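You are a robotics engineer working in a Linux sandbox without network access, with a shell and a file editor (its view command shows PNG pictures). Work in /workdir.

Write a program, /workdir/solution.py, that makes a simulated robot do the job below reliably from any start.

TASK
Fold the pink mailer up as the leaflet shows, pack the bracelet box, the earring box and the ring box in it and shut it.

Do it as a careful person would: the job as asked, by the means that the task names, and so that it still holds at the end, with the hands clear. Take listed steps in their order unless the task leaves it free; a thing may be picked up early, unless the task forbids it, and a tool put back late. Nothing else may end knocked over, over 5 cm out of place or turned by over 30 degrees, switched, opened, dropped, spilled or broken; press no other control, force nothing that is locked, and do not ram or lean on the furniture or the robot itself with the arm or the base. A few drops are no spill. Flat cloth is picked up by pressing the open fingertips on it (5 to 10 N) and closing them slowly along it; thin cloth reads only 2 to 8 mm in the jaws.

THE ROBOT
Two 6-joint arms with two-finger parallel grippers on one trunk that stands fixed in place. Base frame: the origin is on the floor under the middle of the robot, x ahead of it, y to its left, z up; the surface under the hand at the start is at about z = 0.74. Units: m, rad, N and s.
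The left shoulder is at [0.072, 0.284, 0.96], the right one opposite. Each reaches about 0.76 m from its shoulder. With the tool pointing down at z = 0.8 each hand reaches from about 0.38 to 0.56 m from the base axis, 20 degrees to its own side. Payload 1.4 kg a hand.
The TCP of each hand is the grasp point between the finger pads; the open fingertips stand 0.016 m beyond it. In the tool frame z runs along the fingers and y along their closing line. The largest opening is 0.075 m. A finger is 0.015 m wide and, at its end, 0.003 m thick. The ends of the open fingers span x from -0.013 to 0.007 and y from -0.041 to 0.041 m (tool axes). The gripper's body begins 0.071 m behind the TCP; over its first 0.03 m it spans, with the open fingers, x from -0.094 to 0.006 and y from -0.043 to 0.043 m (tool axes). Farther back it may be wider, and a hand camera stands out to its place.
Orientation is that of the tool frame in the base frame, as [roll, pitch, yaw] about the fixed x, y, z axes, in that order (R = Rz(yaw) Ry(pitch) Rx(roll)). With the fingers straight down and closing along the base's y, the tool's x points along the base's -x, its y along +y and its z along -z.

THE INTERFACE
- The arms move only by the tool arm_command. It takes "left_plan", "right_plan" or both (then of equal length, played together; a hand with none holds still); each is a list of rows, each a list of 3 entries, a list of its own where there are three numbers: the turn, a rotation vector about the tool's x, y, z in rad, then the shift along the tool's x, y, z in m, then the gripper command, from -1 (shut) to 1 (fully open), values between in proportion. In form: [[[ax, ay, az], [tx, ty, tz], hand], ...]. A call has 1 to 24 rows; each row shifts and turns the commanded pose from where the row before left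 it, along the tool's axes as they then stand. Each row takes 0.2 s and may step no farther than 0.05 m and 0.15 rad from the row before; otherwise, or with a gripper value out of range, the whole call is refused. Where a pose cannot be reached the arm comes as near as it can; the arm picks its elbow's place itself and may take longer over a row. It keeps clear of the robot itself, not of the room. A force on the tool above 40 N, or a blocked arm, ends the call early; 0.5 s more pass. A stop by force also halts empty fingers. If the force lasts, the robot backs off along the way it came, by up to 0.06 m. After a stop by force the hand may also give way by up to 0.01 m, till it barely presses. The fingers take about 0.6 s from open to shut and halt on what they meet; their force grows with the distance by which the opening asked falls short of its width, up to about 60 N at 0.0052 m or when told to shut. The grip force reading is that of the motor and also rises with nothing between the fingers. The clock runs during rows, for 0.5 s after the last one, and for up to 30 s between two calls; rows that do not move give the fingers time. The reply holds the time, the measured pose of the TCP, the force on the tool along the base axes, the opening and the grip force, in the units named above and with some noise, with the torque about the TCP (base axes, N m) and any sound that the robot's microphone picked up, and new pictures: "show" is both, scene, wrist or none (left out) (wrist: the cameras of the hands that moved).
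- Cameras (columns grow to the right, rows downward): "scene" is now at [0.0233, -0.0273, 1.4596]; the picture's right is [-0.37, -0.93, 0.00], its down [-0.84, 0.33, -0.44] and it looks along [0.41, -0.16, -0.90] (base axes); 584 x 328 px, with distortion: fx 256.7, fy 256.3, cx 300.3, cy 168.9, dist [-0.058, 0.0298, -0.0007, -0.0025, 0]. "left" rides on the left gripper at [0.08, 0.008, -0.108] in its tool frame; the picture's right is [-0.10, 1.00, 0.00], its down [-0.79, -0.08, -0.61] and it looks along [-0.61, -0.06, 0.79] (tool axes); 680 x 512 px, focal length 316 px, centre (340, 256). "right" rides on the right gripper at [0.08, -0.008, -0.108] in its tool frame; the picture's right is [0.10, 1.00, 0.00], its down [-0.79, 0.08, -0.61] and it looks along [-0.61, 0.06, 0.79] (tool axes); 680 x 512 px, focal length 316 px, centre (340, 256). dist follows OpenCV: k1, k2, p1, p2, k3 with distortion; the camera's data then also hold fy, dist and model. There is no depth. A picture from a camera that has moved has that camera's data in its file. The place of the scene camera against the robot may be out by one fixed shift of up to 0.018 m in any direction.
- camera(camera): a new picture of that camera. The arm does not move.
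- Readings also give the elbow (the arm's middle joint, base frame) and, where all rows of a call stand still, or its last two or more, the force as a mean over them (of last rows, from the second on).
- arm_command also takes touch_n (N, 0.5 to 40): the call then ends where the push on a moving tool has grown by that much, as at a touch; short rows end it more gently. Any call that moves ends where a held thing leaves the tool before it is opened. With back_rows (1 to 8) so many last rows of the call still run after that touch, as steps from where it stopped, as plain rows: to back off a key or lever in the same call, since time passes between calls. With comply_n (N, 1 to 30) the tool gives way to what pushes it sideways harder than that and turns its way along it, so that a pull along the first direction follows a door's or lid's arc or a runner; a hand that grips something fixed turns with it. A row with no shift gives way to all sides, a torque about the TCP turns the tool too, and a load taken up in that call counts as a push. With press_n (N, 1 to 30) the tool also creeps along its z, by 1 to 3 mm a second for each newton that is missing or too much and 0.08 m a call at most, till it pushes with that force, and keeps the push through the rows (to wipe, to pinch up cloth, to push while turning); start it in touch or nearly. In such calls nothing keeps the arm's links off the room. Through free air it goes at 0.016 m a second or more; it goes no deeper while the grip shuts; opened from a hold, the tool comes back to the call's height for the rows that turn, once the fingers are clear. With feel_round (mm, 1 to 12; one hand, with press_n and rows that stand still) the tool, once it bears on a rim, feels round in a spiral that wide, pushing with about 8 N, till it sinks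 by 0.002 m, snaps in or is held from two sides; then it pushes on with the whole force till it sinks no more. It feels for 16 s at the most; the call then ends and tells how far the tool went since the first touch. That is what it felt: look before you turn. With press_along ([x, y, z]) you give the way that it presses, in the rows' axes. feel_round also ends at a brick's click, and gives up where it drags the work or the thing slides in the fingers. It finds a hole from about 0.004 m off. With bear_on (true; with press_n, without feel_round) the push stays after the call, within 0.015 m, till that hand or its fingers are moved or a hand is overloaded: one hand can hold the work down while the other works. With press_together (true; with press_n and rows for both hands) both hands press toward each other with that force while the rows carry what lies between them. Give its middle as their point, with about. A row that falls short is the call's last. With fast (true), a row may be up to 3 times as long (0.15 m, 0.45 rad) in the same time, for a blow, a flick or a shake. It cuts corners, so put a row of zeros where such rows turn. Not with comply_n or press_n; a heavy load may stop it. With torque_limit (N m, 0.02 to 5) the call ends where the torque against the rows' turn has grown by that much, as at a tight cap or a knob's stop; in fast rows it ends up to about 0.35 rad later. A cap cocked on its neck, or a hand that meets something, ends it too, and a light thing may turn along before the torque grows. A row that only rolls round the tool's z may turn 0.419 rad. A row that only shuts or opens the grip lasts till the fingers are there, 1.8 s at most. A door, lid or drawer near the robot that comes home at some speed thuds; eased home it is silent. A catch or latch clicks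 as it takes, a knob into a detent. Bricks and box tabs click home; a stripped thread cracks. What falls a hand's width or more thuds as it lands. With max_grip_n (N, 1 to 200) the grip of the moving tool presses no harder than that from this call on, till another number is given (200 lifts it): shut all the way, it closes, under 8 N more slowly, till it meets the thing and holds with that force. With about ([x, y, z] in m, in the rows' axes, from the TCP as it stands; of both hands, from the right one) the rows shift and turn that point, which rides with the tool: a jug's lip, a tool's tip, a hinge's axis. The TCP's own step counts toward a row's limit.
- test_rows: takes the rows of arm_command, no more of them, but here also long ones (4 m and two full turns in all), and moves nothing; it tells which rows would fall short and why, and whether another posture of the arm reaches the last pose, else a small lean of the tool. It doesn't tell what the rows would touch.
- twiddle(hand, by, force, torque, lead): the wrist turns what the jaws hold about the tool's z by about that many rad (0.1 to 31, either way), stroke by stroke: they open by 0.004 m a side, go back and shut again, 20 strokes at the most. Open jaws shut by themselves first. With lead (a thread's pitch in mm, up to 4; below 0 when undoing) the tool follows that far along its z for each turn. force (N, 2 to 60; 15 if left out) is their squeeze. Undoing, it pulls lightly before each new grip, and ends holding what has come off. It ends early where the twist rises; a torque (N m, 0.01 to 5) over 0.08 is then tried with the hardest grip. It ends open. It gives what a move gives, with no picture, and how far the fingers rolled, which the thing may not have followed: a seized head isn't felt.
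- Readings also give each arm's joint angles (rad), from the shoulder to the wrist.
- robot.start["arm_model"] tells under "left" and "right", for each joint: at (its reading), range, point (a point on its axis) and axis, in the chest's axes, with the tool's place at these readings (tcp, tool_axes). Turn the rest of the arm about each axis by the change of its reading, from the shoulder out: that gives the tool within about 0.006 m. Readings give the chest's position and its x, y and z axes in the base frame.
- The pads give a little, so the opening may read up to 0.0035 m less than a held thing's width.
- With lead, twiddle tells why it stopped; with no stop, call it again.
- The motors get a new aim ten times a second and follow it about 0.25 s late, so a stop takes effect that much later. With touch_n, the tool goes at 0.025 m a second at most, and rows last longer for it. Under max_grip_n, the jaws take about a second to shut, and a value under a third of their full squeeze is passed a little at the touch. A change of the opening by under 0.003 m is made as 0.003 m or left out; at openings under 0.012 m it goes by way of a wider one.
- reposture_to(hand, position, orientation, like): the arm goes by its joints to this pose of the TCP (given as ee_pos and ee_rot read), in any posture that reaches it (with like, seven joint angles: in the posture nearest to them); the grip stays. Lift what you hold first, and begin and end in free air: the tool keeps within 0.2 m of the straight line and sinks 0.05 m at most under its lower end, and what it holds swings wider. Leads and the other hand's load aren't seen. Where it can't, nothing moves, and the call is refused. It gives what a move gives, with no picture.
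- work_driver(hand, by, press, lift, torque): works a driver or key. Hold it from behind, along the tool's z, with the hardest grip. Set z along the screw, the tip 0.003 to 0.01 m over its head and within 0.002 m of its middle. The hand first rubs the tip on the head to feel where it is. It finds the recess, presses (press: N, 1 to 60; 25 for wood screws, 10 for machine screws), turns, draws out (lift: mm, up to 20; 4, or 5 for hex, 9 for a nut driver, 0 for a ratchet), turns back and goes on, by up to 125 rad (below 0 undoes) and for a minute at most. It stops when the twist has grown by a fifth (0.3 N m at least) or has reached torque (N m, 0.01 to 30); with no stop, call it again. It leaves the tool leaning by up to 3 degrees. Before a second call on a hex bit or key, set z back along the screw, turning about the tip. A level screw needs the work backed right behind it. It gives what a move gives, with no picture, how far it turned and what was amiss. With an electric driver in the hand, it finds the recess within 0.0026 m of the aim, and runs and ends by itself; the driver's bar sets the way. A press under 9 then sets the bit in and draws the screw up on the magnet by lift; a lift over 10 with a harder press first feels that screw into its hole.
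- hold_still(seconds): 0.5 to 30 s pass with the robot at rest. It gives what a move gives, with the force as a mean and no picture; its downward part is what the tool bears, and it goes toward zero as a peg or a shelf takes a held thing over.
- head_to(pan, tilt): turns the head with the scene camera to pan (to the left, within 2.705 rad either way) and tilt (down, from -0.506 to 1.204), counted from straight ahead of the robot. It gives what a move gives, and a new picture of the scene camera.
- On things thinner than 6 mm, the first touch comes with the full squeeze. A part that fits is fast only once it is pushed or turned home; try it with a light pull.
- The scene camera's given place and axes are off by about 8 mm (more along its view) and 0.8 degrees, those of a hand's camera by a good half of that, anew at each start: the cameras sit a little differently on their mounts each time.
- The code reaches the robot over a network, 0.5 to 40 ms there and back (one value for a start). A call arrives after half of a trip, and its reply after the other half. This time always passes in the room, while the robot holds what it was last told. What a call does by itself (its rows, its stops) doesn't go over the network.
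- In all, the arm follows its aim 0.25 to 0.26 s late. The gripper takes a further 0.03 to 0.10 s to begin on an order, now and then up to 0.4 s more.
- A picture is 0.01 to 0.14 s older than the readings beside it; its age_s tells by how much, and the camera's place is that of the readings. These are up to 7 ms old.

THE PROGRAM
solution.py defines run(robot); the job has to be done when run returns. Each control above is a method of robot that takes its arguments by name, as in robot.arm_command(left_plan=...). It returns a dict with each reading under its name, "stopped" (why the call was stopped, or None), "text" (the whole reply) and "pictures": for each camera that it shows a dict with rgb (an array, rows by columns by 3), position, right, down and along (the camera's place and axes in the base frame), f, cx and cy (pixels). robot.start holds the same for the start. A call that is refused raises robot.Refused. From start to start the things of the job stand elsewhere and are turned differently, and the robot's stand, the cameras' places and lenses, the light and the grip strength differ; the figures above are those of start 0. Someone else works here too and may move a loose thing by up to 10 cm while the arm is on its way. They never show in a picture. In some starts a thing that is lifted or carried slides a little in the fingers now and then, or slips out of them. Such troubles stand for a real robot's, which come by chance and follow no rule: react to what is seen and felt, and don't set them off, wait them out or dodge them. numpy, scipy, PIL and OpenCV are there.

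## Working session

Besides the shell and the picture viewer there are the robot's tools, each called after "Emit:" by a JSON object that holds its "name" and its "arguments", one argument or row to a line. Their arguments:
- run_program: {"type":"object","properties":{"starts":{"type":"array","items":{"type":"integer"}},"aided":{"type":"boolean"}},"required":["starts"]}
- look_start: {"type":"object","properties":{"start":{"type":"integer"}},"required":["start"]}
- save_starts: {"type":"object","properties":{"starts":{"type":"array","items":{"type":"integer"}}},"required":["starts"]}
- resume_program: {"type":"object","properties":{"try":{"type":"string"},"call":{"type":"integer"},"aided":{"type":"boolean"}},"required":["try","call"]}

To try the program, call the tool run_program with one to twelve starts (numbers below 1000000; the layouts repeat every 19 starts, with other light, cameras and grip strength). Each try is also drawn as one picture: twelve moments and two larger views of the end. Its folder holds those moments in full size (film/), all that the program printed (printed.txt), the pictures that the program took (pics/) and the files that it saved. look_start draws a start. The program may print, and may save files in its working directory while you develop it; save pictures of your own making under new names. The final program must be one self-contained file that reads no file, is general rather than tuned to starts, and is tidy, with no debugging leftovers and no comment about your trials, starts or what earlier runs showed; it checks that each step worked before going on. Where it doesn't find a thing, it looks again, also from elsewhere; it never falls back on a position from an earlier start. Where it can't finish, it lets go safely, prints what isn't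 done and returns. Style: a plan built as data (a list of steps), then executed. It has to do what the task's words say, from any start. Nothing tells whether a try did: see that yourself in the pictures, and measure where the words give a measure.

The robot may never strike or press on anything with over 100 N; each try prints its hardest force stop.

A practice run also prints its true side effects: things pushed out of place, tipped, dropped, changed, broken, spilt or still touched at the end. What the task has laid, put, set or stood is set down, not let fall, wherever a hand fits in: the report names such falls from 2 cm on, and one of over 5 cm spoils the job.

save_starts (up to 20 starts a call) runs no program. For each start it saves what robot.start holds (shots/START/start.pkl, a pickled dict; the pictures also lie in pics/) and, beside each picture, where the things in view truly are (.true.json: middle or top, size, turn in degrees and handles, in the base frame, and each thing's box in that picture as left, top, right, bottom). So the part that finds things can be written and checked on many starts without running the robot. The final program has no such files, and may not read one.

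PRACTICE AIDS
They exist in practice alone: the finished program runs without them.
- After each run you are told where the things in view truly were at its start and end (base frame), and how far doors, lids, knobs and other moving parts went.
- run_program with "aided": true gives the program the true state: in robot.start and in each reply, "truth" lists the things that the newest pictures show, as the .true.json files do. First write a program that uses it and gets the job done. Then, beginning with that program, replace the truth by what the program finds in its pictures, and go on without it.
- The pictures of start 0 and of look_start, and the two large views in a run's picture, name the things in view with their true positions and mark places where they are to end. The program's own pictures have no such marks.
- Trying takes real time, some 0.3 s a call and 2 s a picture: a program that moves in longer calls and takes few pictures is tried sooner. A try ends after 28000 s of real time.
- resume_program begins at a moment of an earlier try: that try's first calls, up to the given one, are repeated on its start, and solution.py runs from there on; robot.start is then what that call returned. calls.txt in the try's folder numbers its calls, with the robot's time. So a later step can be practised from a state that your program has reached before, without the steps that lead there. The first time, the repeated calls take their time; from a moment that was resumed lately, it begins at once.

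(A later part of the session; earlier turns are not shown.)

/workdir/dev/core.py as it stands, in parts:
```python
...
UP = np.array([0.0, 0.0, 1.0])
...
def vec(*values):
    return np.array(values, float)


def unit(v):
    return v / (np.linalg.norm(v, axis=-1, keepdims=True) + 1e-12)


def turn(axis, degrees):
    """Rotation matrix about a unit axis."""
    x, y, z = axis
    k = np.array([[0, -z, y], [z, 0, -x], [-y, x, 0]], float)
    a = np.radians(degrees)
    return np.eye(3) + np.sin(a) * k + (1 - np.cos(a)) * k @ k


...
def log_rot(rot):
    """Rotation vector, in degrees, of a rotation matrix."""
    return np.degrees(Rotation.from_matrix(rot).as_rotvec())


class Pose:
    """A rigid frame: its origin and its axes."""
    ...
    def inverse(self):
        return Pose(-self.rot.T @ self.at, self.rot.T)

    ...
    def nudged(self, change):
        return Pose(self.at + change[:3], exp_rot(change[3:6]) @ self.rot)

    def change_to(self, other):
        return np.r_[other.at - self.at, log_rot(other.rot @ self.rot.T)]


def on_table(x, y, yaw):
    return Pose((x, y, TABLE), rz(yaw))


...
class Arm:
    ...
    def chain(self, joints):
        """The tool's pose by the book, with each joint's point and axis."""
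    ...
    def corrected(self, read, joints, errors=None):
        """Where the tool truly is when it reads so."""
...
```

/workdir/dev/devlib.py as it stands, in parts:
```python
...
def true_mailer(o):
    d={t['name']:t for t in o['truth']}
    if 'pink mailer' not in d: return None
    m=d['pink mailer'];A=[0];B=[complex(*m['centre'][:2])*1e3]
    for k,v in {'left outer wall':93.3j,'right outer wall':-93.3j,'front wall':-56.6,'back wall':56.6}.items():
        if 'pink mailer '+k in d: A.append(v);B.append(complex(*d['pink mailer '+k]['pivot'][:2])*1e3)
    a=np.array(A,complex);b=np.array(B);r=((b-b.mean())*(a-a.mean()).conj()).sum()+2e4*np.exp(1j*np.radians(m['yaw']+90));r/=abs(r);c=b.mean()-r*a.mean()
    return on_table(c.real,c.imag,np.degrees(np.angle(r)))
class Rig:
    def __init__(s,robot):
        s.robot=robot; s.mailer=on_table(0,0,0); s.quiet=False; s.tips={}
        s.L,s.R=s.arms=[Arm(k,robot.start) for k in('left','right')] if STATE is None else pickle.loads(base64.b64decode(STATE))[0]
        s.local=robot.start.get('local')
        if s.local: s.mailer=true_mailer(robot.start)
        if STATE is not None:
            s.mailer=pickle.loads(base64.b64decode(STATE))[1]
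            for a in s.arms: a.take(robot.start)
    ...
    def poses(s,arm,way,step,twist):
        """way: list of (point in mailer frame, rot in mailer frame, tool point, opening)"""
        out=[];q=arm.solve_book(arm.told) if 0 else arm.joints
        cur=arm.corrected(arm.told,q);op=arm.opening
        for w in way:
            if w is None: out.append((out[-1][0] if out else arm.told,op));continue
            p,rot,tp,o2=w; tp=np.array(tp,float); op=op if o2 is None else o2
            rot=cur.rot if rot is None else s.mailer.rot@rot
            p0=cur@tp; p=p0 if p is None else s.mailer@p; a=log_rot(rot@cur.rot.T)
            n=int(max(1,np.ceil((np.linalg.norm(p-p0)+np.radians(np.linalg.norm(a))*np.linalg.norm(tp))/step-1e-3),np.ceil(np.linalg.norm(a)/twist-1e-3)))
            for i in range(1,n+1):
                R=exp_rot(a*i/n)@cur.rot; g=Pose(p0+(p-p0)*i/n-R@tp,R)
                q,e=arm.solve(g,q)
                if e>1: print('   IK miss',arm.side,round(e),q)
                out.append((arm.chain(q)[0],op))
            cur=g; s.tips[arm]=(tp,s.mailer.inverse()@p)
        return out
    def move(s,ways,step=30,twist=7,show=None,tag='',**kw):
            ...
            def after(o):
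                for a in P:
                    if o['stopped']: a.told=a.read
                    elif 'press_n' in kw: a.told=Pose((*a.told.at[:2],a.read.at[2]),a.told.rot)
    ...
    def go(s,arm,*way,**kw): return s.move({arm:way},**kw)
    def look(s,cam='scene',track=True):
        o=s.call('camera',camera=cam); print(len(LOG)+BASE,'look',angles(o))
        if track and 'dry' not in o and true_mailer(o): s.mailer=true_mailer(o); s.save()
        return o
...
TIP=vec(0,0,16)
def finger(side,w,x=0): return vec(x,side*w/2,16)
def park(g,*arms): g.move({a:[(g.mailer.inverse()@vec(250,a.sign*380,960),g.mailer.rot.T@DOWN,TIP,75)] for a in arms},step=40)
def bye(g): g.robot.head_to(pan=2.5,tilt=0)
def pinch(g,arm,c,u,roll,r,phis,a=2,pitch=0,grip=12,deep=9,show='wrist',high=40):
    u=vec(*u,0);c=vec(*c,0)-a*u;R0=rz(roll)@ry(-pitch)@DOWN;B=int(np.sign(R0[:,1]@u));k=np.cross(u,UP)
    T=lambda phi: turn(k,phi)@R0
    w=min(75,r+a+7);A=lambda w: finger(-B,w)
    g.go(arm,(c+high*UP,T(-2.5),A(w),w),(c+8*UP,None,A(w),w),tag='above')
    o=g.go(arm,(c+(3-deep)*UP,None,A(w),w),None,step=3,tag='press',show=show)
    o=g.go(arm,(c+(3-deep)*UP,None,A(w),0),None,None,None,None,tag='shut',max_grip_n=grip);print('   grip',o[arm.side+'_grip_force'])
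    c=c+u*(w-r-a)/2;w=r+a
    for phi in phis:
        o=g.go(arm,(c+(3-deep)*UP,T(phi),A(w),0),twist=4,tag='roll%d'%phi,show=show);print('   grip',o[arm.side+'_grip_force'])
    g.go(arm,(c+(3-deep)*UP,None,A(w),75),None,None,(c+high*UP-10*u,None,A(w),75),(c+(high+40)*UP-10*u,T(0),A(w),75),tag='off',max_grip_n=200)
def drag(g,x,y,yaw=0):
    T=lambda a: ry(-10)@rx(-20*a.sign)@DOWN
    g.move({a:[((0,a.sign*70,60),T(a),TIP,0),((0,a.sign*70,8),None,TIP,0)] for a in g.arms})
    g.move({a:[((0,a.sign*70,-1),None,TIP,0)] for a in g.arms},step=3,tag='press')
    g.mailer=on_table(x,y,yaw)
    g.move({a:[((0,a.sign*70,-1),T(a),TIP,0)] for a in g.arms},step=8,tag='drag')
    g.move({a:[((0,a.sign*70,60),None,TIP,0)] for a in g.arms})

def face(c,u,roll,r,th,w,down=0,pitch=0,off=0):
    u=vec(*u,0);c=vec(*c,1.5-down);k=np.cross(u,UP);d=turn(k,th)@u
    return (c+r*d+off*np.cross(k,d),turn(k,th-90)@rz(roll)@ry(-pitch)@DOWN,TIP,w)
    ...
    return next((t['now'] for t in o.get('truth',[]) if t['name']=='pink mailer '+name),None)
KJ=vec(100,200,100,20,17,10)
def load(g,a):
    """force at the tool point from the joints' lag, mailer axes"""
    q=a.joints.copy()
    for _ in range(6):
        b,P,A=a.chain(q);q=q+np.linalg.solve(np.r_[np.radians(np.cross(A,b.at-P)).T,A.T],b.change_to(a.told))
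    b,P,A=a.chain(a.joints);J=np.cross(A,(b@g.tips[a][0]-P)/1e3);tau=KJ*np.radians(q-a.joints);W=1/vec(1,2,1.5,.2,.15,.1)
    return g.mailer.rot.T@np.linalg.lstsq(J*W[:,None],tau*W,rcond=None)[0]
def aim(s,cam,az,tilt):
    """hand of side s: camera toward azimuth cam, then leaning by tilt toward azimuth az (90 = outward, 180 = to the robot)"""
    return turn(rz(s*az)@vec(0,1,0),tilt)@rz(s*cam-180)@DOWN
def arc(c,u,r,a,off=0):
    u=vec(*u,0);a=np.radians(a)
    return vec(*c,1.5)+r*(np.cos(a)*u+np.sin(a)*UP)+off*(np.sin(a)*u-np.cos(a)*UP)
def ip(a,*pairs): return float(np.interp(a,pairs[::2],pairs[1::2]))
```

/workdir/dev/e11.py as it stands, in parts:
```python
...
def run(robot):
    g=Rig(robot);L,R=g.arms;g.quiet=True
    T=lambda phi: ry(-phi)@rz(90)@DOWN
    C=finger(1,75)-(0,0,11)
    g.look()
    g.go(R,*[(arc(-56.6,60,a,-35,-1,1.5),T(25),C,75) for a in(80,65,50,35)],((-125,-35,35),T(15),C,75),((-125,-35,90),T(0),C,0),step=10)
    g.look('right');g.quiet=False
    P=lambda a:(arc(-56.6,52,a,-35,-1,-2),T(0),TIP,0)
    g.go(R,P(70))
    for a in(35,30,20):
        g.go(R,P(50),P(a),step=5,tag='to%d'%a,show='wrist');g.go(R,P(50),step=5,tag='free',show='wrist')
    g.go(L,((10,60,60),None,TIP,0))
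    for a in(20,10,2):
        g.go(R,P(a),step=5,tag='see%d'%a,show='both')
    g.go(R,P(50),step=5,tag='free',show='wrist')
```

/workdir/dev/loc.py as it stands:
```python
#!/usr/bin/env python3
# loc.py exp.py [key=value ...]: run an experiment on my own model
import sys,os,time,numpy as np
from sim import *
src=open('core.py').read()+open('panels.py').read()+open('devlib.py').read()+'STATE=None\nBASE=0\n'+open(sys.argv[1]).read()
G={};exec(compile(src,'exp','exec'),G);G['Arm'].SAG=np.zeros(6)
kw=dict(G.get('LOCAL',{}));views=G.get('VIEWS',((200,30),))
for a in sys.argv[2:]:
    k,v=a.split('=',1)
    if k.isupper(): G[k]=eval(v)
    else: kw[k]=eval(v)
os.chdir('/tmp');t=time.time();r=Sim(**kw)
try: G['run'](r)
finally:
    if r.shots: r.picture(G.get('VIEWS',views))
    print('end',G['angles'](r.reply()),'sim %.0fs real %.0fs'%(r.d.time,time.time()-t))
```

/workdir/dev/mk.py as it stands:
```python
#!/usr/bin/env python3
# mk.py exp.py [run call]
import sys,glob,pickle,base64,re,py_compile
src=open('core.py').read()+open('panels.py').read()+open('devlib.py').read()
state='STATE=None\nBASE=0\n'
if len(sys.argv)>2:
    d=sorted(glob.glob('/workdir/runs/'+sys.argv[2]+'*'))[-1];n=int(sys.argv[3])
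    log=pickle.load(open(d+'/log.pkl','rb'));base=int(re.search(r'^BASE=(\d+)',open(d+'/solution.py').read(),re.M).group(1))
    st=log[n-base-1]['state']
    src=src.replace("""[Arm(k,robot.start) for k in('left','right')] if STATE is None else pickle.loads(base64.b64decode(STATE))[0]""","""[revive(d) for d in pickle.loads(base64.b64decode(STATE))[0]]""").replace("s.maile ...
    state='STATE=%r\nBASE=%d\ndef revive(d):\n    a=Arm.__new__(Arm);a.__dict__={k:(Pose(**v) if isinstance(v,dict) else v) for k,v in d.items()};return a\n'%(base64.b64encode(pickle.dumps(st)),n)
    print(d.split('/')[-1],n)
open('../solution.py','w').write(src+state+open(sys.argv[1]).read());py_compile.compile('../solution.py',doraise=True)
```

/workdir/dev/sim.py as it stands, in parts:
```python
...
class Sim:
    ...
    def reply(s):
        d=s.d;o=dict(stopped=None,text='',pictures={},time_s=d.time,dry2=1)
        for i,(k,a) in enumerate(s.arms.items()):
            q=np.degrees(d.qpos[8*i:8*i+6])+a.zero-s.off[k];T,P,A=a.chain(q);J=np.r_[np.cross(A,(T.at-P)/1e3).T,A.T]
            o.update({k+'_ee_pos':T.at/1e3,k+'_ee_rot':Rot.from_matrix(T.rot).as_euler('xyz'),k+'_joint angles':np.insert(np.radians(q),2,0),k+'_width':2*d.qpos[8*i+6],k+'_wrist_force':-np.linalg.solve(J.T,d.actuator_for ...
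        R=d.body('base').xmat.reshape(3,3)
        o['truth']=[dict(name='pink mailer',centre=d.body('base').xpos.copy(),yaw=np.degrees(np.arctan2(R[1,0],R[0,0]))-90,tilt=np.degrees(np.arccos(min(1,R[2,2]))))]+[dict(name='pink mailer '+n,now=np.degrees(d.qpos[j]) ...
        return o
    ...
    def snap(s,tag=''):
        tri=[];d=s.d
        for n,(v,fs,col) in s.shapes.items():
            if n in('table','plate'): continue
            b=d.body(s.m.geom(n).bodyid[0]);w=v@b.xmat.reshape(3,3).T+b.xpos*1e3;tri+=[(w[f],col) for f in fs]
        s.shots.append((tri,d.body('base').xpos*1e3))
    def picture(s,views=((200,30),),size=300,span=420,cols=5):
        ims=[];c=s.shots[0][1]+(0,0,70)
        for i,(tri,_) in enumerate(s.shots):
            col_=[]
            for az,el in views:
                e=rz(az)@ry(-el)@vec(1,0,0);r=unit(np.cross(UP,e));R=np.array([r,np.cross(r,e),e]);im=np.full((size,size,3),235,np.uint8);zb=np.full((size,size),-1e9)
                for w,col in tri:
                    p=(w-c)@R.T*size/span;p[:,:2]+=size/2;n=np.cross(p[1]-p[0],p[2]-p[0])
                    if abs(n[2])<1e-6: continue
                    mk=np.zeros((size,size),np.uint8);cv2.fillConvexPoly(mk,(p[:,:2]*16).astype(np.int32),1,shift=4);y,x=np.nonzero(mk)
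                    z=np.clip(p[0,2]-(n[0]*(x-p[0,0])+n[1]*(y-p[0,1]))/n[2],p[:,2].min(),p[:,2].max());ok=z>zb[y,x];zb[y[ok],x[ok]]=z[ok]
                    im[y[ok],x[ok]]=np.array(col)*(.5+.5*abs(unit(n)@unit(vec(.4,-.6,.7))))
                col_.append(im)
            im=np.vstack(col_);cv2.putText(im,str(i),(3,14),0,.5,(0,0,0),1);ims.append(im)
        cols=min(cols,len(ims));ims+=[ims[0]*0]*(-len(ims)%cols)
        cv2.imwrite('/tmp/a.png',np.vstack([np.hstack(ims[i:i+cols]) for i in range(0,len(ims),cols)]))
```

View /tmp/a.png

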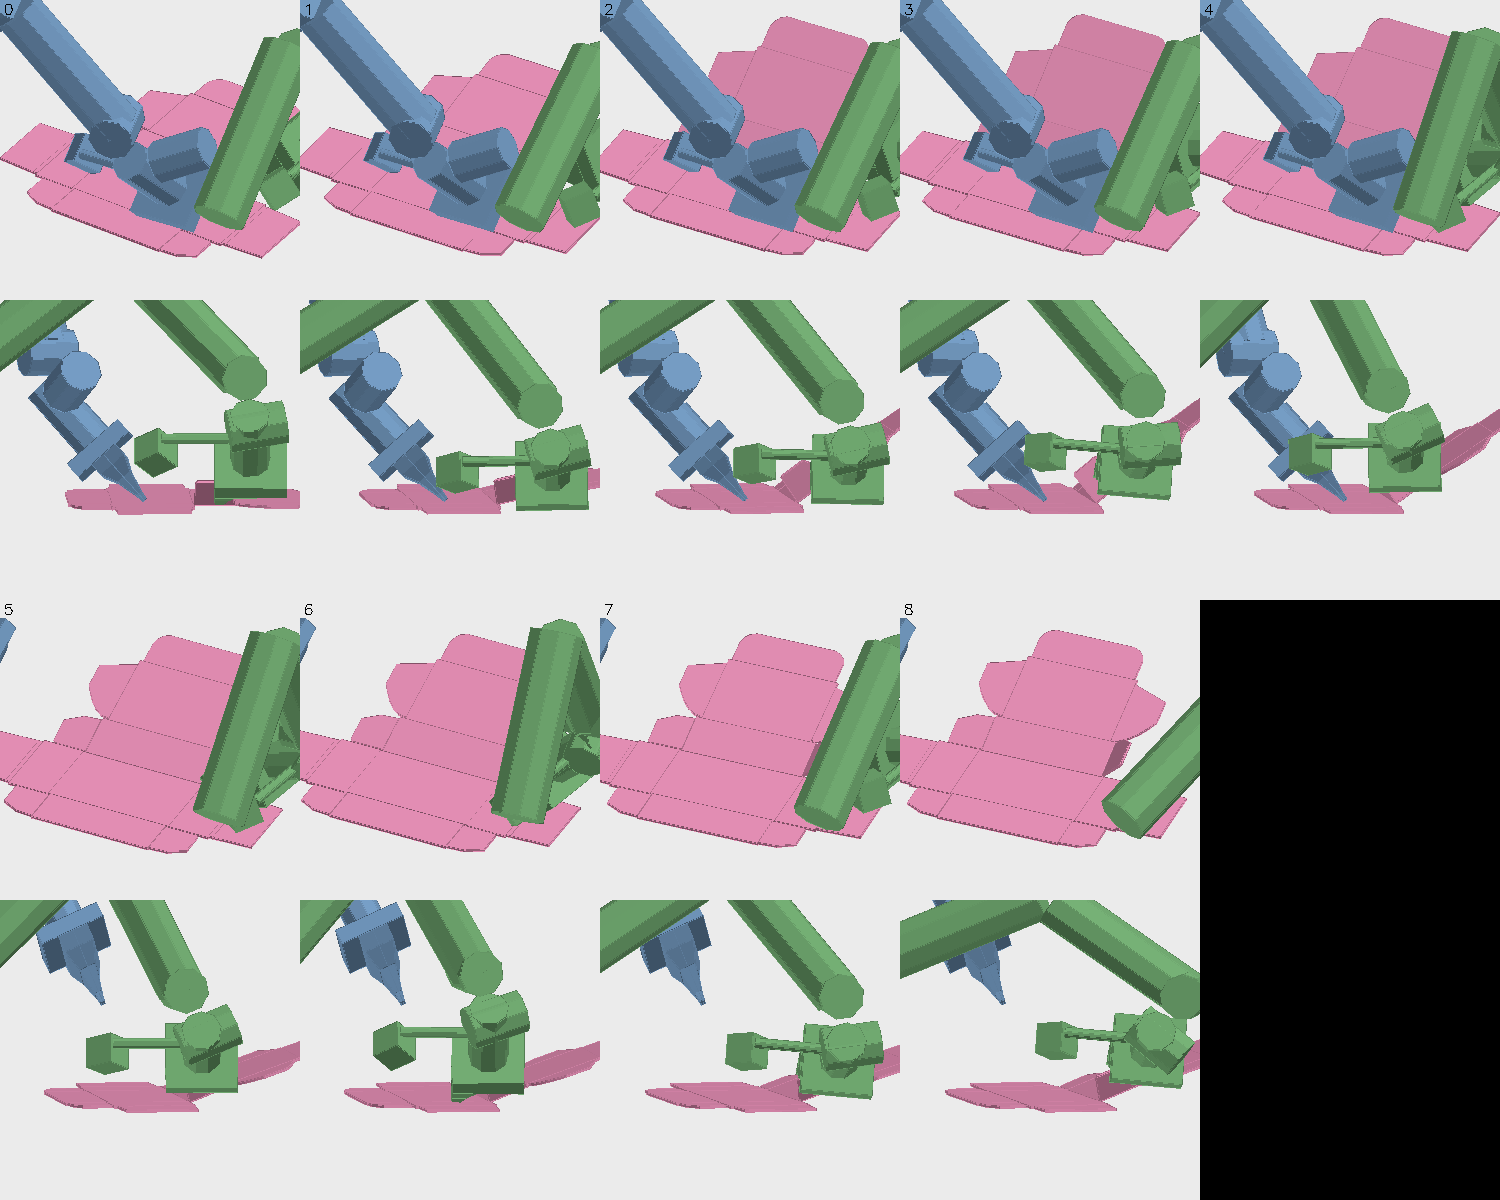

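```bash
cd /workdir/dev; python3 - <<'E'
s=open('devlib.py').read()
s=s.replace("""        out=[];q=arm.solve_book(arm.told) if 0 else arm.joints
        cur=arm.corrected(arm.told,q);op=arm.opening
""","""        out=[];q=arm.joints;op=arm.opening
        cur,f0=s.aims.get(arm) or (arm.corrected(arm.told,q),np.zeros(3))
""")
s=s.replace("p,rot,tp,o2=w; tp","p,rot,tp,o2=w[:4]; f=s.mailer.rot@np.array(w[4],float) if len(w)>4 else np.zeros(3); tp")
s=s.replace("np.ceil(np.linalg.norm(a)/twist-1e-3)))","np.ceil(np.linalg.norm(a)/twist-1e-3),np.ceil(np.linalg.norm(f-f0)/6)))")
s=s.replace("""                out.append((arm.chain(q)[0],op))
            cur=g;""","""                _,P,A=arm.chain(q);dq=np.degrees(np.cross(A,(g@tp-P)/1e3)@(f0+(f-f0)*i/n)/KJ)
                out.append((arm.chain(q+dq)[0],op))
            cur,f0=s.aims[arm]=g,f;""")
s=s.replace("s.tips={}","s.tips={}; s.aims={}").replace("if o['stopped']: a.told=a.read","if o['stopped']: a.told=a.read; s.aims.pop(a,None)").replace("KJ=vec(100,200,","KJ=vec(100,250,")
s=s.replace("""    def look(s,""","""    def track(s):
        if s.local: s.mailer=true_mailer(s.robot.reply())
        else: s.look()
    def look(s,""")
s+='''
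def nrm(u,a,F,radial=0):
    """force along the panel's normal at fold angle a, plus some toward the crease"""
    u=vec(*u,0);a=np.radians(a);return F*(np.cos(a)*UP-np.sin(a)*u)-radial*(np.cos(a)*u+np.sin(a)*UP)
def moment(a,k,rest=0): return k*max(0,a-max(rest,.565*a-7))
'''
open('devlib.py','w').write(s)
s=open('sim.py').read().replace("if n in('table','plate'): continue","if n in('table','plate') or n[1:] in('upper','fore','wrist','wrist2'): continue").replace("size=300,span=420,cols=5","size=230,span=380,cols=6");open('sim.py','w').write(s)
E
cat > l2.py <<'E'
LOCAL=dict(mailer=(330,0,0),rest={'right back ear':15});VIEWS=((235,35),)
HX,HY,HT,HA,TOP,N=-10,60,40,165,130,18
def run(robot):
    g=Rig(robot);L,R=g.arms;P,H=R,L;s=P.sign;U=(1,0)
    h=lambda z,f=0:((HX,s*HY,z),aim(-s,90,HA,HT),TIP,0,(0,0,-f))
    B=finger(s,45);S=aim(s,180,90,66)
    g.move({H:[h(60),h(9)],P:[((100,s*160,60),S,B,45),((100,s*155,4),S,B,45)]})
    g.go(H,h(4),h(4,N),step=3)
    g.go(P,((100,s*115,4),S,B,45),((100,s*100,6),S,B,45),((100,s*90,11),S,B,45,(0,0,1)),((100,s*74,16),S,B,45,(0,-s,2)),step=5,tag='under',show='wrist')
    g.go(P,*[(arc((56.6,s*74),U,46,a,2),aim(s,180,90,72),B,45,nrm(U,a,.5+moment(a,6.5)/46)) for a in(25,35,45,55)],step=10,tag='lift',show='wrist')
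    g.go(P,(arc((56.6,s*74),U,46,20,2),S,B,45),((100,s*160,16),S,B,45),step=10,tag='out',show='wrist')
    def T(a,f=1): return (arc((56.6,s*ip(a,10,82,40,72)),U,ip(a,0,45,60,47,120,45),a,ip(a,0,0,30,3,90,6,150,3,180,0)),aim(s,180,ip(a,20,90,90,82,130,90),ip(a,10,56,35,72,120,72,170,45)),TIP,0,f*nrm(U,a,moment(a,6.5)/46,ip(a,50,0,100,3,130,6,170,2)))
    g.go(P,((100,s*160,10),*T(10)[1:4]),T(10,0),step=10,tag='in',show='wrist')
    last=20
    for top in(60,90,TOP):
        g.go(P,*[T(a) for a in np.arange(last,top+1,10)],step=10,tag='to%d'%top,show='wrist');last=top+10
    d=-h(0)[1][:,2]
    g.go(H,h(4),(h(0)[0]+40*d,None,TIP,0),((HX-50,-s*90,100),aim(-s,90,130,40),TIP,0),((-60,-s*220,120),None,TIP,0),tag='leave',show='wrist')
    g.go(P,*[T(a) for a in np.arange(last,181,10)],step=10,tag='press',show='wrist')
    g.go(P,*[T(a,ip(a,100,0,170,.9)) for a in np.arange(170,69,-10)],step=10,tag='back',show='wrist')
    g.go(P,((90,s*200,70),None,TIP,0),tag='off',show='wrist')
E
./loc.py l2.py
```

```text
1  l(-11,-60,9) e(-1,0,0) F(0,1,1) w-0 r(99,-156,3) e(-1,-1,-1) F(-2,0,0) w45 Rbe=15 M330,0,740 0 t0  
2  l(-10,-60,6) e(0,0,2) F(-1,3,22) w-0 Rbe=15 M330,-0,740 0 t0  Lm0~base:20
3 under r(104,-81,11) e(4,-7,-5) F(5,-6,-5) w45 Rbe=30 b=10 lid=-2 M325,7,740 6 t0  Lm0~base:24 Rm0~rbe:5 Rm1~rbe:1
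4 lift r(89,-79,34) e(4,-5,-4) F(8,-4,-6) w45 Rbe=41 b=50 lid=-2 M324,8,740 7 t0  Lm0~base:23 Rm0~rbe:6
5 out r(100,-160,17) e(0,0,1) F(-4,3,2) w45 Rbe=16 b=17 lid=-2 M324,8,740 7 t0  Lm0~base:23 Rm0~rbe:6 Rm1~rbe:1
6 in r(104,-85,8) e(2,-3,-1) F(4,-3,-2) w-0 Rbe=38 b=15 lid=-2 M323,7,740 7 t0  Lm0~base:23 Rp1~rbe:4 Rp2~rbe:2
7 to60 r(86,-79,32) e(2,-7,-8) F(4,-3,-6) w-0 Rbe=53 b=51 lid=-2 M323,8,740 7 t0  Lm0~base:23 Rp0~rbe:7 Rp1~rbe:0 Rp2~rbe:2
8 to90 r(67,-80,37) e(4,-8,-11) F(10,-5,-3) w-0 Rbe=66 b=77 M323,8,740 7 t0  Lm0~base:23 Rp0~rbe:7
9 to130 r(22,-81,14) e(-9,-9,-24) F(4,-2,-3) w-0 Rbe=65 b=42 lid=-2 M322,8,740 7 t0  Lm0~base:23 Rp0~rbe:13 Rp1~rbe:1 rbe~row:1
10 leave l(-61,220,118) e(-1,0,-2) F(4,-3,-3) w-0 Rbe=52 b=40 lid=-2 M318,16,741 6 t1  Lm0~base:22 Rp1~rbe:1
11 press r(14,-76,5) e(2,-4,3) F(-5,-7,21) w-0 Rbe=54 b=39 lid=-2 M316,24,740 5 t0  Rm0~row:25 Rp1~rbe:1
12 back r(76,-72,42) e(-2,0,-1) F(-4,1,2) w-0 Lo=4 Rbe=50 Ri=-2 Ro=-7 Rt=-3 b=38 lid=-2 M357,13,752 17 t6  Rbody~riw:0 Rm0~row:16 Rp1~rbe:1
13 off r(91,-201,71) e(1,-1,1) F(-5,3,2) w-0 Rbe=44 b=41 lid=-2 M358,11,740 18 t0  Rp1~rbe:1
end Rbe=44 b=41 lid=-2 M358,11,740 18 t0 sim 31s real 8s
```

```bash
cd /workdir/dev; cat > l2.py <<'E'
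LOCAL=dict(mailer=(330,0,0));VIEWS=((235,35),)
HX,HY,HT,HA,TOP,N,W=-10,60,40,165,130,22,70
def run(robot):
    g=Rig(robot);L,R=g.arms;P,H=R,L;s=P.sign;U=(1,0)
    g.quiet=True
    pinch(g,P,(184,s*81.7),(0,s),0,51.6,(42,),pitch=25,show=None);g.track();g.quiet=False
    h=lambda z,f=0:((HX,s*HY,z),aim(-s,90,HA,HT),TIP,0,(0,0,-f))
    S=aim(s,180,90,54)
    g.move({H:[h(60),h(9)],P:[((180,s*150,60),S,TIP,0),((180,s*145,5),S,TIP,0)]})
    g.go(H,h(4),h(4,N),step=3)
    g.go(P,((180,s*112,5),S,TIP,0),((168,s*104,12),S,TIP,0),step=5,tag='under',show='wrist')
    g.go(P,*[(arc((56.6,s*102),U,108,a,3),aim(s,180,90,ip(a,10,56,25,75)),TIP,0,nrm(U,a,.3+moment(a,6.5)/108)) for a in range(10,W+1,10)],step=15,tag='lift',show='wrist')
    g.go(P,*[(arc((56.6,s*102),U,108,a,3),aim(s,180,90,75),TIP,0) for a in (50,35,22)],((155,s*180,40),aim(s,180,90,70),TIP,0),step=15,tag='out',show='wrist');g.track()
    def T(a,f=1): return (arc((56.6,s*72),U,ip(a,0,45,60,47,120,45),a,ip(a,0,0,30,3,90,6,150,3,180,0)),aim(s,180,ip(a,20,90,90,82,130,90),ip(a,15,62,35,72,120,72,170,45)),TIP,0,f*nrm(U,a,moment(a,6.5)/46,ip(a,50,0,100,3,130,6,170,2)))
    g.go(P,((102,s*160,11),*T(15)[1:4]),((102,s*72,11),*T(15)[1:4],(0,-s,0)),step=10,tag='in',show='wrist')
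    last=30
    for top in(60,90,TOP):
        g.go(P,*[T(a) for a in np.arange(last,top+1,10)],step=10,tag='to%d'%top,show='wrist');last=top+10
    d=-h(0)[1][:,2]
    g.go(H,h(4),(h(0)[0]+40*d,None,TIP,0),((HX-50,-s*90,100),aim(-s,90,130,40),TIP,0),((-60,-s*220,120),None,TIP,0),tag='leave',show='wrist')
    g.go(P,*[T(a) for a in np.arange(last,181,10)],step=10,tag='press',show='wrist')
    g.go(P,*[T(a,ip(a,100,0,170,.9)) for a in np.arange(170,69,-10)],step=10,tag='back',show='wrist')
    g.go(P,((90,s*200,70),None,TIP,0),tag='off',show='wrist')
E
./loc.py l2.py
```

```text
   grip 12.0
   grip 12.0
   IK miss right 1 [ 38.4  84.6  13.8  85.  137.5  30. ]
   IK miss right 265 [ 36.7 118.    2.   88.  132.4  29.4]
   IK miss right 282 [ 34.9 118.    2.   88.  126.7  27.6]
   IK miss right 299 [ 32.8 118.    2.   88.  120.8  26.1]
   IK miss right 313 [ 30.6 118.    2.   88.  114.6  24.9]
   IK miss right 326 [ 28.3 118.    2.   88.  108.1  24. ]
   IK miss right 335 [ 25.8 118.    2.   88.  101.4  23.3]
end Rw=17 M332,1,740 1 t0 sim 12s real 3sTraceback (most recent call last):
  File "/workdir/dev/./loc.py", line 13, in <module>
    try: G['run'](r)
         ~~~~~~~~^^^
  File "exp", line 486, in run
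  File "exp", line 445, in pinch
  File "exp", line 406, in go
  File "exp", line 397, in move
  File "exp", line 351, in call
  File "/workdir/dev/sim.py", line 94, in arm_command
    t,sh,g=kw[k+'_plan'][r];assert np.linalg.norm(t)<=.15 and np.linalg.norm(sh)<=.05
                                   ^^^^^^^^^^^^^^^^^^^^^^^^^^^^^^^^^^^^^^^^^^^^^^^^^^
AssertionError
```

```bash
cd /workdir/dev; python3 - <<'E'
s=open('devlib.py').read()
a=s.index('def pinch');b=s.index('def drag')
s=s[:a]+'''def pinch(g,arm,c,u,T0,r,phi=42,a=2,grip=12,show=None,N=10):
    u=vec(*u,0);c=vec(*c,0)-a*u;B=int(np.sign(T0[:,1]@u));k=np.cross(u,UP)
    T=lambda phi: turn(k,phi)@T0
    w=min(75,r+a+7);A=lambda w: finger(-B,w);up=-T0[:,2];F=(0,0,-N)
    g.go(arm,(c+40*up,T(-2.5),A(w),w),(c+8*UP,None,A(w),w),tag='above')
    g.go(arm,(c+3*UP,None,A(w),w),(c+2*UP,None,A(w),w,F),None,step=3,tag='press',show=show)
    g.go(arm,(c+2*UP,None,A(w),0,F),None,None,None,None,tag='shut',max_grip_n=grip)
    c=c+u*(w-r-a)/2;w=r+a
    g.go(arm,(c+2*UP,T(phi),A(w),0,F),twist=4,tag='roll',show=show)
    g.go(arm,(c+2*UP,None,A(w),75,F),None,None,(c+6*UP,None,A(w),75),(c+30*up,T(phi/3),A(w),75),(c+60*up,T(0),A(w),75),tag='off',max_grip_n=200)
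'''+s[b:]
open('devlib.py','w').write(s)
s=open('l2.py').read().replace("(0,s),0,51.6,(42,),pitch=25,show=None)","(0,s),aim(s,180,180,28),51.6)").replace("(330,0,0)","(320,0,-10)")
open('l2.py','w').write(s)
E
./loc.py l2.py
```

```text
6  l(-10,-60,9) e(0,0,0) F(0,1,1) w-0 r(179,-146,4) e(-1,-1,-1) F(-2,-1,0) w-0 Rw=18 M320,2,740 -9 t0  Rm0~rlw:16 Rp0~lid:17 Rp0~rlw:17
7  l(-10,-60,6) e(0,0,2) F(-1,2,26) w-0 Rw=18 M321,2,740 -9 t0  Lm0~base:24
8 under r(173,-109,10) e(5,-5,-2) F(5,-3,-2) w-0 Rw=34 lid=2 M320,2,740 -9 t0  Lm0~base:25 Rp1~rlw:3
9 lift r(95,-104,98) e(-1,-2,-4) F(5,-2,-5) w-0 Rw=34 b=60 lid=12 M320,2,740 -9 t0  Lm0~base:26 Rp0~rlw:2 Rp1~rlw:3
10 out r(155,-180,41) e(0,0,1) F(-4,3,2) w-0 Rw=18 b=23 lid=-2 M320,2,740 -9 t0  Lm0~base:26 Rp0~rlw:3 Rp1~rlw:1
11 in r(118,-79,13) e(16,-7,2) F(2,-7,4) w-0 Rw=25 b=22 lid=-3 M317,4,740 -7 t0  Lm0~base:33 Rm1~rbe:5 Rp1~rbe:11 Rp2~rlw:2
12 to60 r(89,-76,45) e(5,-4,5) F(8,-4,-2) w-0 Rw=18 b=63 M316,5,740 -7 t0  Lm0~base:27 Rm1~rbe:7 Rp0~bw:6 Rp0~rbe:2 Rp1~rbe:2 Rp2~rlw:2
13 to90 r(66,-75,49) e(3,-3,2) F(10,-4,1) w-0 Rw=18 b=87 M316,4,740 -7 t0  Lm0~base:27 Rm0~bw:7 Rp0~bw:4 Rp0~rbe:5 Rp1~rbe:5
14 to130 r(38,-75,41) e(7,-3,2) F(7,-4,9) w-0 Lbe=-3 Rbe=-2 Rw=15 b=124 lid=-2 M316,4,740 -7 t0  Lbody~rlw:0 Lm0~base:27 Rm0~bw:11 Rm2~rbe:2 base~lbe:7 base~rbe:8 lbe~low:2 rbe~row:11
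15 leave l(-60,220,120) e(0,0,0) F(-5,-4,1) w-0 Rw=18 b=121 lid=2 M311,7,740 -8 t0  Lbody~rlw:1 Lbody~tf:1 Lm0~base:27 Rm0~bw:12 Rm2~rbe:1 base~lbe:7 base~rbe:8 lbe~low:1 rbe~row:3
16 press r(21,-63,27) e(9,9,26) F(-3,-12,37) w-0 Lbe=-42 Rbe=-26 Rw=18 b=145 lid=2 M307,15,740 -6 t0  Rm0~bw:22 Rm2~rbe:14 base~lbe:47 base~rbe:206 lbe~low:7 rbe~row:6
17 back r(76,-72,44) e(-2,0,1) F(-3,0,3) w-0 Lbe=-17 Rbe=-10 Rw=18 b=75 M280,20,740 -17 t0  Rm0~bw:17 Rm2~rbe:13 base~lbe:34 base~rbe:186
18 off r(91,-201,71) e(1,-1,1) F(-4,2,2) w-0 Lbe=-17 Rbe=-10 Rw=18 b=75 M280,20,740 -17 t0  
end Lbe=-17 Rbe=-10 Rw=18 b=75 M280,20,740 -17 t0 sim 44s real 12s
```

```bash
cd /workdir/dev; python3 - <<'E'
s=open('devlib.py').read()
a=s.index('def drag');b=s.index('def face')
s=s[:a]+'''def drag(g,x,y,yaw=0,N=8):
    T=lambda a: aim(a.sign,180,120,22);M0=g.mailer;M1=on_table(x,y,yaw);D=M0.change_to(M1);n=int(np.ceil(max(np.linalg.norm(D[:3])/15,abs(D[5])/5,1)))
    g.move({a:[((0,a.sign*75,60),T(a),TIP,0),((0,a.sign*75,9),None,TIP,0)] for a in g.arms})
    g.move({a:[((0,a.sign*75,4),None,TIP,0),((0,a.sign*75,2),None,TIP,0,(0,0,-N))] for a in g.arms},step=3,tag='press')
    ways={}
    for a in g.arms:
        P=[M0.inverse()@M0.nudged(D*i/n) for i in range(n+1)];p=vec(0,a.sign*75,2)
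        ways[a]=[(q@p,q.rot@T(a),TIP,0,-N*UP+.35*N*unit(q@p-q0@p)) for q0,q in zip(P,P[1:])]+[(P[-1]@p,None,TIP,0,-N*UP)]
    g.move(ways,tag='drag');g.mailer=M1
    g.move({a:[((0,a.sign*75,6),None,TIP,0),((0,a.sign*100,80),None,TIP,0)] for a in g.arms})

'''+s[b:]
open('devlib.py','w').write(s)
s=open('l2.py').read().replace("    g.quiet=True\n","    g.quiet=True\n    if not g.local: drag(g,320,5,-10);park(g,L,R);g.track()\n").replace("show='wrist'","show='both'")
open('l2.py','w').write(s)
E
./mk.py l2.py 009 15 && ./dry.py 13
```

```text
009_start13 15
dry run lines 17
```

Emit:
{"name": "resume_program", "arguments": {
  "try": "009_start13",
  "call": 15,
  "aided": true
}}

```text
start 13: the program ran to its end; ended at 110 s after 26 calls; force stops 1, the hardest at 40 N; side effects: none; picture: runs/021_start13/film.png
truly, at the start (base frame, m): pink mailer middle [0.421, 0.005, 0.741], turned -97.0 degrees; bracelet box middle [0.419, -0.299, 0.749], turned 132.0 degrees; pink mailer inside top [0.425, 0.005, 0.743], turned -97.0 degrees; earring box middle [0.318, -0.262, 0.749], turned -94.0 degrees; ring box middle [0.395, 0.36, 0.75], turned -80.0 degrees; pink mailer left front ear middle [0.35, 0.129, 0.741], turned to -0.0 degrees (shut 90.0, open 0.0); pink mailer right wall top middle [0.403, -0.152, 0.741], turned to 0.0 degrees (shut 90.0, open 0.0); pink mailer right inner wall middle [0.399, -0.185, 0.741], turned to 0.0 degrees (shut 90.0, open 0.0); pink mailer right outer wall middle [0.407, -0.118, 0.741], turned to -0.0 degrees (shut 90.0, open 0.0); pink mailer right front ear middle [0.323, -0.099, 0.741], turned to -0.0 degrees (shut 90.0, open 0.0); pink mailer front wall middle [0.335, 0.015, 0.741], turned to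 0.0 degrees (shut 90.0, open 0.0); pink mailer left outer wall middle [0.436, 0.128, 0.741], turned to -0.0 degrees (shut 90.0, open 0.0); pink mailer left wall top middle [0.44, 0.162, 0.741], turned to 0.0 degrees (shut 90.0, open 0.0); pink mailer right back ear middle [0.493, -0.119, 0.741], turned to 0.0 degrees (shut 90.0, open 0.0); pink mailer left inner wall middle [0.444, 0.195, 0.741], turned to 0.0 degrees (shut 90.0, open 0.0); pink mailer left back ear middle [0.52, 0.109, 0.741], turned to 0.0 degrees (shut 90.0, open 0.0)
truly, at the end (base frame, m): pink mailer middle [0.347, 0.025, 0.742], turned -83.0 degrees; bracelet box middle [0.419, -0.299, 0.749], turned 132.0 degrees; pink mailer inside top [0.351, 0.025, 0.743], turned -83.0 degrees; earring box middle [0.318, -0.262, 0.749], turned -94.0 degrees; ring box middle [0.395, 0.36, 0.75], turned -80.0 degrees; pink mailer right inner wall middle [0.37, -0.165, 0.742], turned to 0.1 degrees (shut 90.0, open 0.0); pink mailer right wall top middle [0.366, -0.132, 0.742], turned to 0.3 degrees (shut 90.0, open 0.0); pink mailer left inner wall middle [0.324, 0.214, 0.742], turned to -0.1 degrees (shut 90.0, open 0.0); pink mailer right outer wall middle [0.362, -0.098, 0.742], turned to 0.0 degrees (shut 90.0, open 0.0); pink mailer left wall top middle [0.328, 0.181, 0.742], turned to -0.1 degrees (shut 90.0, open 0.0); pink mailer right back ear middle [0.446, -0.079, 0.742], turned to 0.3 degrees (shut 90.0, open 0.0); pink mailer left outer wall middle [0.332, 0.148, 0.742], turned to 0.1 degrees (shut 90.0, open 0.0); pink mailer left front ear middle [0.248, 0.128, 0.742], turned to 0.0 degrees (shut 90.0, open 0.0); pink mailer left back ear middle [0.418, 0.149, 0.742], turned to 0.5 degrees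 (shut 90.0, open 0.0); pink mailer right front ear middle [0.276, -0.1, 0.742], turned to 0.4 degrees (shut 90.0, open 0.0); pink mailer right lid wing middle [0.531, -0.056, 0.751], turned to 26.3 degrees (shut 90.0, open 0.0)
truly, parts that move: pink mailer left front ear turns from 90 (shut) to 0 (open) degrees: -0 at the start, -0 to -0 on the way, 0 at the end; pink mailer right wall top turns from 90 (shut) to 0 (open) degrees: 0 at the start, -0.1 to 0.3 on the way, 0.3 at the end; pink mailer right inner wall turns from 90 (shut) to 0 (open) degrees: 0 at the start, 0 to 0.1 on the way, 0.1 at the end; pink mailer right outer wall turns from 90 (shut) to 0 (open) degrees: -0 at the start, -0 to 0.4 on the way, 0 at the end; pink mailer right front ear turns from 90 (shut) to 0 (open) degrees: -0 at the start, -0 to 0.4 on the way, 0.4 at the end; pink mailer front wall turns from 90 (shut) to 0 (open) degrees: 0 at the start, 0 to 0.8 on the way, 0.8 at the end; pink mailer left outer wall turns from 90 (shut) to 0 (open) degrees: -0 at the start, -0 to 0.7 on the way, 0.1 at the end; pink mailer left wall top turns from 90 (shut) to 0 (open) degrees: 0 at the start, -0.1 to 0 on the way, -0.1 at the end
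18 drag l(-79,64,1) e(18,1,-1) F(7,3,11) w0 r(-83,-82,2) e(22,5,0) F(6,-2,13) w0  right hand out of reach, approached as far as the arm can: row 7 (row 7: the arm would meet the robot's body; short by 0.011 m and 
21 look  M351,7,742 -7 t0
27 look Rw=18 M353,4,742 -6 t0
28  l(-24,-59,7) e(-14,1,-2) F(-1,3,5) w0 r(179,-144,-2) e(-1,1,-7) F(-7,-3,6) w0   
29  l(-29,-52,-5) e(-19,8,-9) F(-5,-3,30) w0   
30 under r(171,-105,-1) e(3,-1,-13) F(9,-4,-1) w0 Rw=29 M354,3,741 -6 t0  
31 lift r(92,-100,91) e(-4,2,-11) F(5,-2,-3) w0 Rw=26 M354,3,741 -6 t0  
32 out r(156,-179,30) e(1,1,-10) F(-8,4,3) w0 Rw=26 M355,3,741 -6 t0  
33 look Rw=26 M355,3,741 -6 t0
34 in r(112,-106,-1) e(10,-34,-12) F(-2,1,1) w0 Rw=26 M346,21,741 7 t0 stopped in row 15 (left hand): the force on the tool passed its limit at 40 N (the readings are from after the stop); the commande 
35 to60 r(71,-70,44) e(-13,2,4) F(1,0,-3) w0 Rw=26 M346,21,741 7 t0  
36 to90 r(43,-71,45) e(-20,1,-2) F(-3,1,0) w0 Rw=26 M346,21,741 7 t0  
37 to130 r(15,-79,19) e(-15,-7,-19) F(3,1,-4) w0 Rw=26 M346,21,741 7 t0  
38 leave l(-66,210,141) e(-6,-10,21) F(0,-2,-3) w0 Rw=26 M346,21,742 7 t0  
39 press r(3,-78,0) e(-8,-6,-1) F(-3,-6,16) w0 Rw=26 M347,25,741 7 t0  
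40 back r(75,-72,46) e(-2,0,2) F(-3,0,3) w0 Rw=26 M347,25,742 7 t0  
41 off r(91,-199,71) e(1,1,1) F(-6,3,2) w0 Rw=26 M347,25,742 7 t0
```

```bash
cd /workdir/dev; python3 - <<'E'
import pickle
L=pickle.load(open('/workdir/runs/021_start13/log.pkl','rb'))
for d in L:
    if 'out of reach' in d['text']: print([l for l in d['text'].split('\n') if 'reach' in l])
E
cat > e12.py <<'E'
def run(robot):
    g=Rig(robot);L,R=g.arms;rng=np.random.default_rng(1);out=[];g.mailer=on_table(0,0,0)
    def rows(a,*poses):
        cur=a.told;r=[]
        for p in poses:
            d=cur.inverse()@p;r.append([np.radians(log_rot(d.rot)).tolist(),(d.at/1e3).tolist(),-1]);cur=p
        return r
    def rand(a): return aim(a.sign,rng.uniform(70,200),rng.uniform(70,200),rng.uniform(0,45))
    for i in range(130):
        a=g.arms[i%2];T=rand(a);y=rng.uniform(-50,330)*a.sign;z=rng.uniform(760,860)
        P=[Pose((420,y,900),T),Pose((420,y,z),T),Pose((120,y,z),T)]
        out.append(('body',a.side,[(p.at,p.rot) for p in P],robot.test_rows(**{a.side+'_plan':rows(a,*P)})['text']))
    for i in range(130):
        P={}
        for a in g.arms:
            T=rand(a);x=rng.uniform(340,430);z=rng.uniform(770,830)
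            P[a.side]=[Pose((x,230*a.sign,z+30),T),Pose((x,150*a.sign,z),T),Pose((x,-50*a.sign,z),T)]
        out.append(('arms',None,{k:[(p.at,p.rot) for p in v] for k,v in P.items()},robot.test_rows(**{a.side+'_plan':rows(a,*P[a.side]) for a in g.arms})['text']))
    pickle.dump(out,open('tests.pkl','wb'))
    for i in(0,1,130,131): print(out[i][3][:500])
E
./mk.py e12.py 009 15
```

```text
["right hand out of reach, approached as far as the arm can: row 7 (row 7: the arm would meet the robot's body; short by 0.011 m and 0.0 rad)"]
009_start13 15
```

Emit:
{"name": "resume_program", "arguments": {
  "try": "009_start13",
  "call": 15
}}

```text
start 13: the program ran to its end; ended at 52 s after 260 calls; force stops 0; side effects: none; picture: runs/022_start13/film.png
truly, at the start (base frame, m): pink mailer middle [0.421, 0.005, 0.741], turned -97.0 degrees; bracelet box middle [0.419, -0.299, 0.749], turned 132.0 degrees; pink mailer inside top [0.425, 0.005, 0.743], turned -97.0 degrees; earring box middle [0.318, -0.262, 0.749], turned -94.0 degrees; ring box middle [0.395, 0.36, 0.75], turned -80.0 degrees; pink mailer left front ear middle [0.35, 0.129, 0.741], turned to -0.0 degrees (shut 90.0, open 0.0); pink mailer right wall top middle [0.403, -0.152, 0.741], turned to 0.0 degrees (shut 90.0, open 0.0); pink mailer right inner wall middle [0.399, -0.185, 0.741], turned to 0.0 degrees (shut 90.0, open 0.0); pink mailer right outer wall middle [0.407, -0.118, 0.741], turned to -0.0 degrees (shut 90.0, open 0.0); pink mailer right front ear middle [0.323, -0.099, 0.741], turned to -0.0 degrees (shut 90.0, open 0.0); pink mailer front wall middle [0.335, 0.015, 0.741], turned to 0.0 degrees (shut 90.0, open 0.0); pink mailer left outer wall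 middle [0.436, 0.128, 0.741], turned to -0.0 degrees (shut 90.0, open 0.0); pink mailer left wall top middle [0.44, 0.162, 0.741], turned to 0.0 degrees (shut 90.0, open 0.0); pink mailer right back ear middle [0.493, -0.119, 0.741], turned to 0.0 degrees (shut 90.0, open 0.0); pink mailer left inner wall middle [0.444, 0.195, 0.741], turned to 0.0 degrees (shut 90.0, open 0.0); pink mailer left back ear middle [0.52, 0.109, 0.741], turned to 0.0 degrees (shut 90.0, open 0.0)
truly, at the end (base frame, m): pink mailer middle [0.421, 0.005, 0.741], turned -97.0 degrees; bracelet box middle [0.419, -0.299, 0.749], turned 132.0 degrees; pink mailer inside top [0.425, 0.005, 0.743], turned -97.0 degrees; earring box middle [0.318, -0.262, 0.749], turned -94.0 degrees; ring box middle [0.395, 0.36, 0.75], turned -80.0 degrees; pink mailer right inner wall middle [0.399, -0.185, 0.741], turned to 0.0 degrees (shut 90.0, open 0.0); pink mailer left inner wall middle [0.444, 0.195, 0.741], turned to 0.0 degrees (shut 90.0, open 0.0); pink mailer left front ear middle [0.35, 0.129, 0.741], turned to -0.0 degrees (shut 90.0, open 0.0); pink mailer right wall top middle [0.403, -0.152, 0.741], turned to 0.0 degrees (shut 90.0, open 0.0); pink mailer left wall top middle [0.44, 0.162, 0.741], turned to 0.0 degrees (shut 90.0, open 0.0); pink mailer right front ear middle [0.323, -0.099, 0.741], turned to -0.0 degrees (shut 90.0, open 0.0); pink mailer right outer wall middle [0.407, -0.118, 0.741], turned to -0.0 degrees (shut 90.0, open 0.0); pink mailer left outer wall middle [0.436, 0.128, 0.741], turned to -0.0 degrees (shut 90.0, open 0.0); pink mailer right back ear middle [0.493, -0.119, 0.741], turned to 0.0 degrees (shut 90.0, open 0.0); polishing cloth middle [0.618,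 -0.475, 0.758], its own corners [[0.526, -0.42, 0.751], [0.524, -0.488, 0.747], [0.695, -0.509, 0.741], [0.71, -0.409, 0.742]], 27% lying open
truly, parts that move: pink mailer left front ear turns from 90 (shut) to 0 (open) degrees: -0 at the start, -0 to -0 on the way, -0 at the end; pink mailer right wall top turns from 90 (shut) to 0 (open) degrees: 0 at the start, 0 to 0 on the way, 0 at the end; pink mailer right inner wall turns from 90 (shut) to 0 (open) degrees: 0 at the start, 0 to 0 on the way, 0 at the end; pink mailer right outer wall turns from 90 (shut) to 0 (open) degrees: -0 at the start, -0 to -0 on the way, -0 at the end; pink mailer right front ear turns from 90 (shut) to 0 (open) degrees: -0 at the start, -0 to -0 on the way, -0 at the end; pink mailer front wall turns from 90 (shut) to 0 (open) degrees: 0 at the start, 0 to 0 on the way, 0 at the end; pink mailer left outer wall turns from 90 (shut) to 0 (open) degrees: -0 at the start, -0 to -0 on the way, -0 at the end; pink mailer left wall top turns from 90 (shut) to 0 (open) degrees: 0 at the start, 0 to 0 on the way, 0 at the end
left hand would fall short: row 3 (row 3: the arm would meet the robot's body; short by 0.099 m and 0.0 rad; no clear posture reaches the last pose from here)
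right hand would fall short: row 3 (row 3: the arm would meet the robot's body; short by 0.136 m and 0.0 rad; no clear posture reaches the last pose from here)
left hand would fall short: row 3 (row 3: the arm would meet the other arm; short by 0.031 m and 0.0 rad; another posture of the arm reaches the last pose)
right hand would fall short: row 3 (row 3: the arm would meet the other arm; short by 0.031 m and 0.0 rad; another posture of the arm reaches the last pose)
every row is in reach
```

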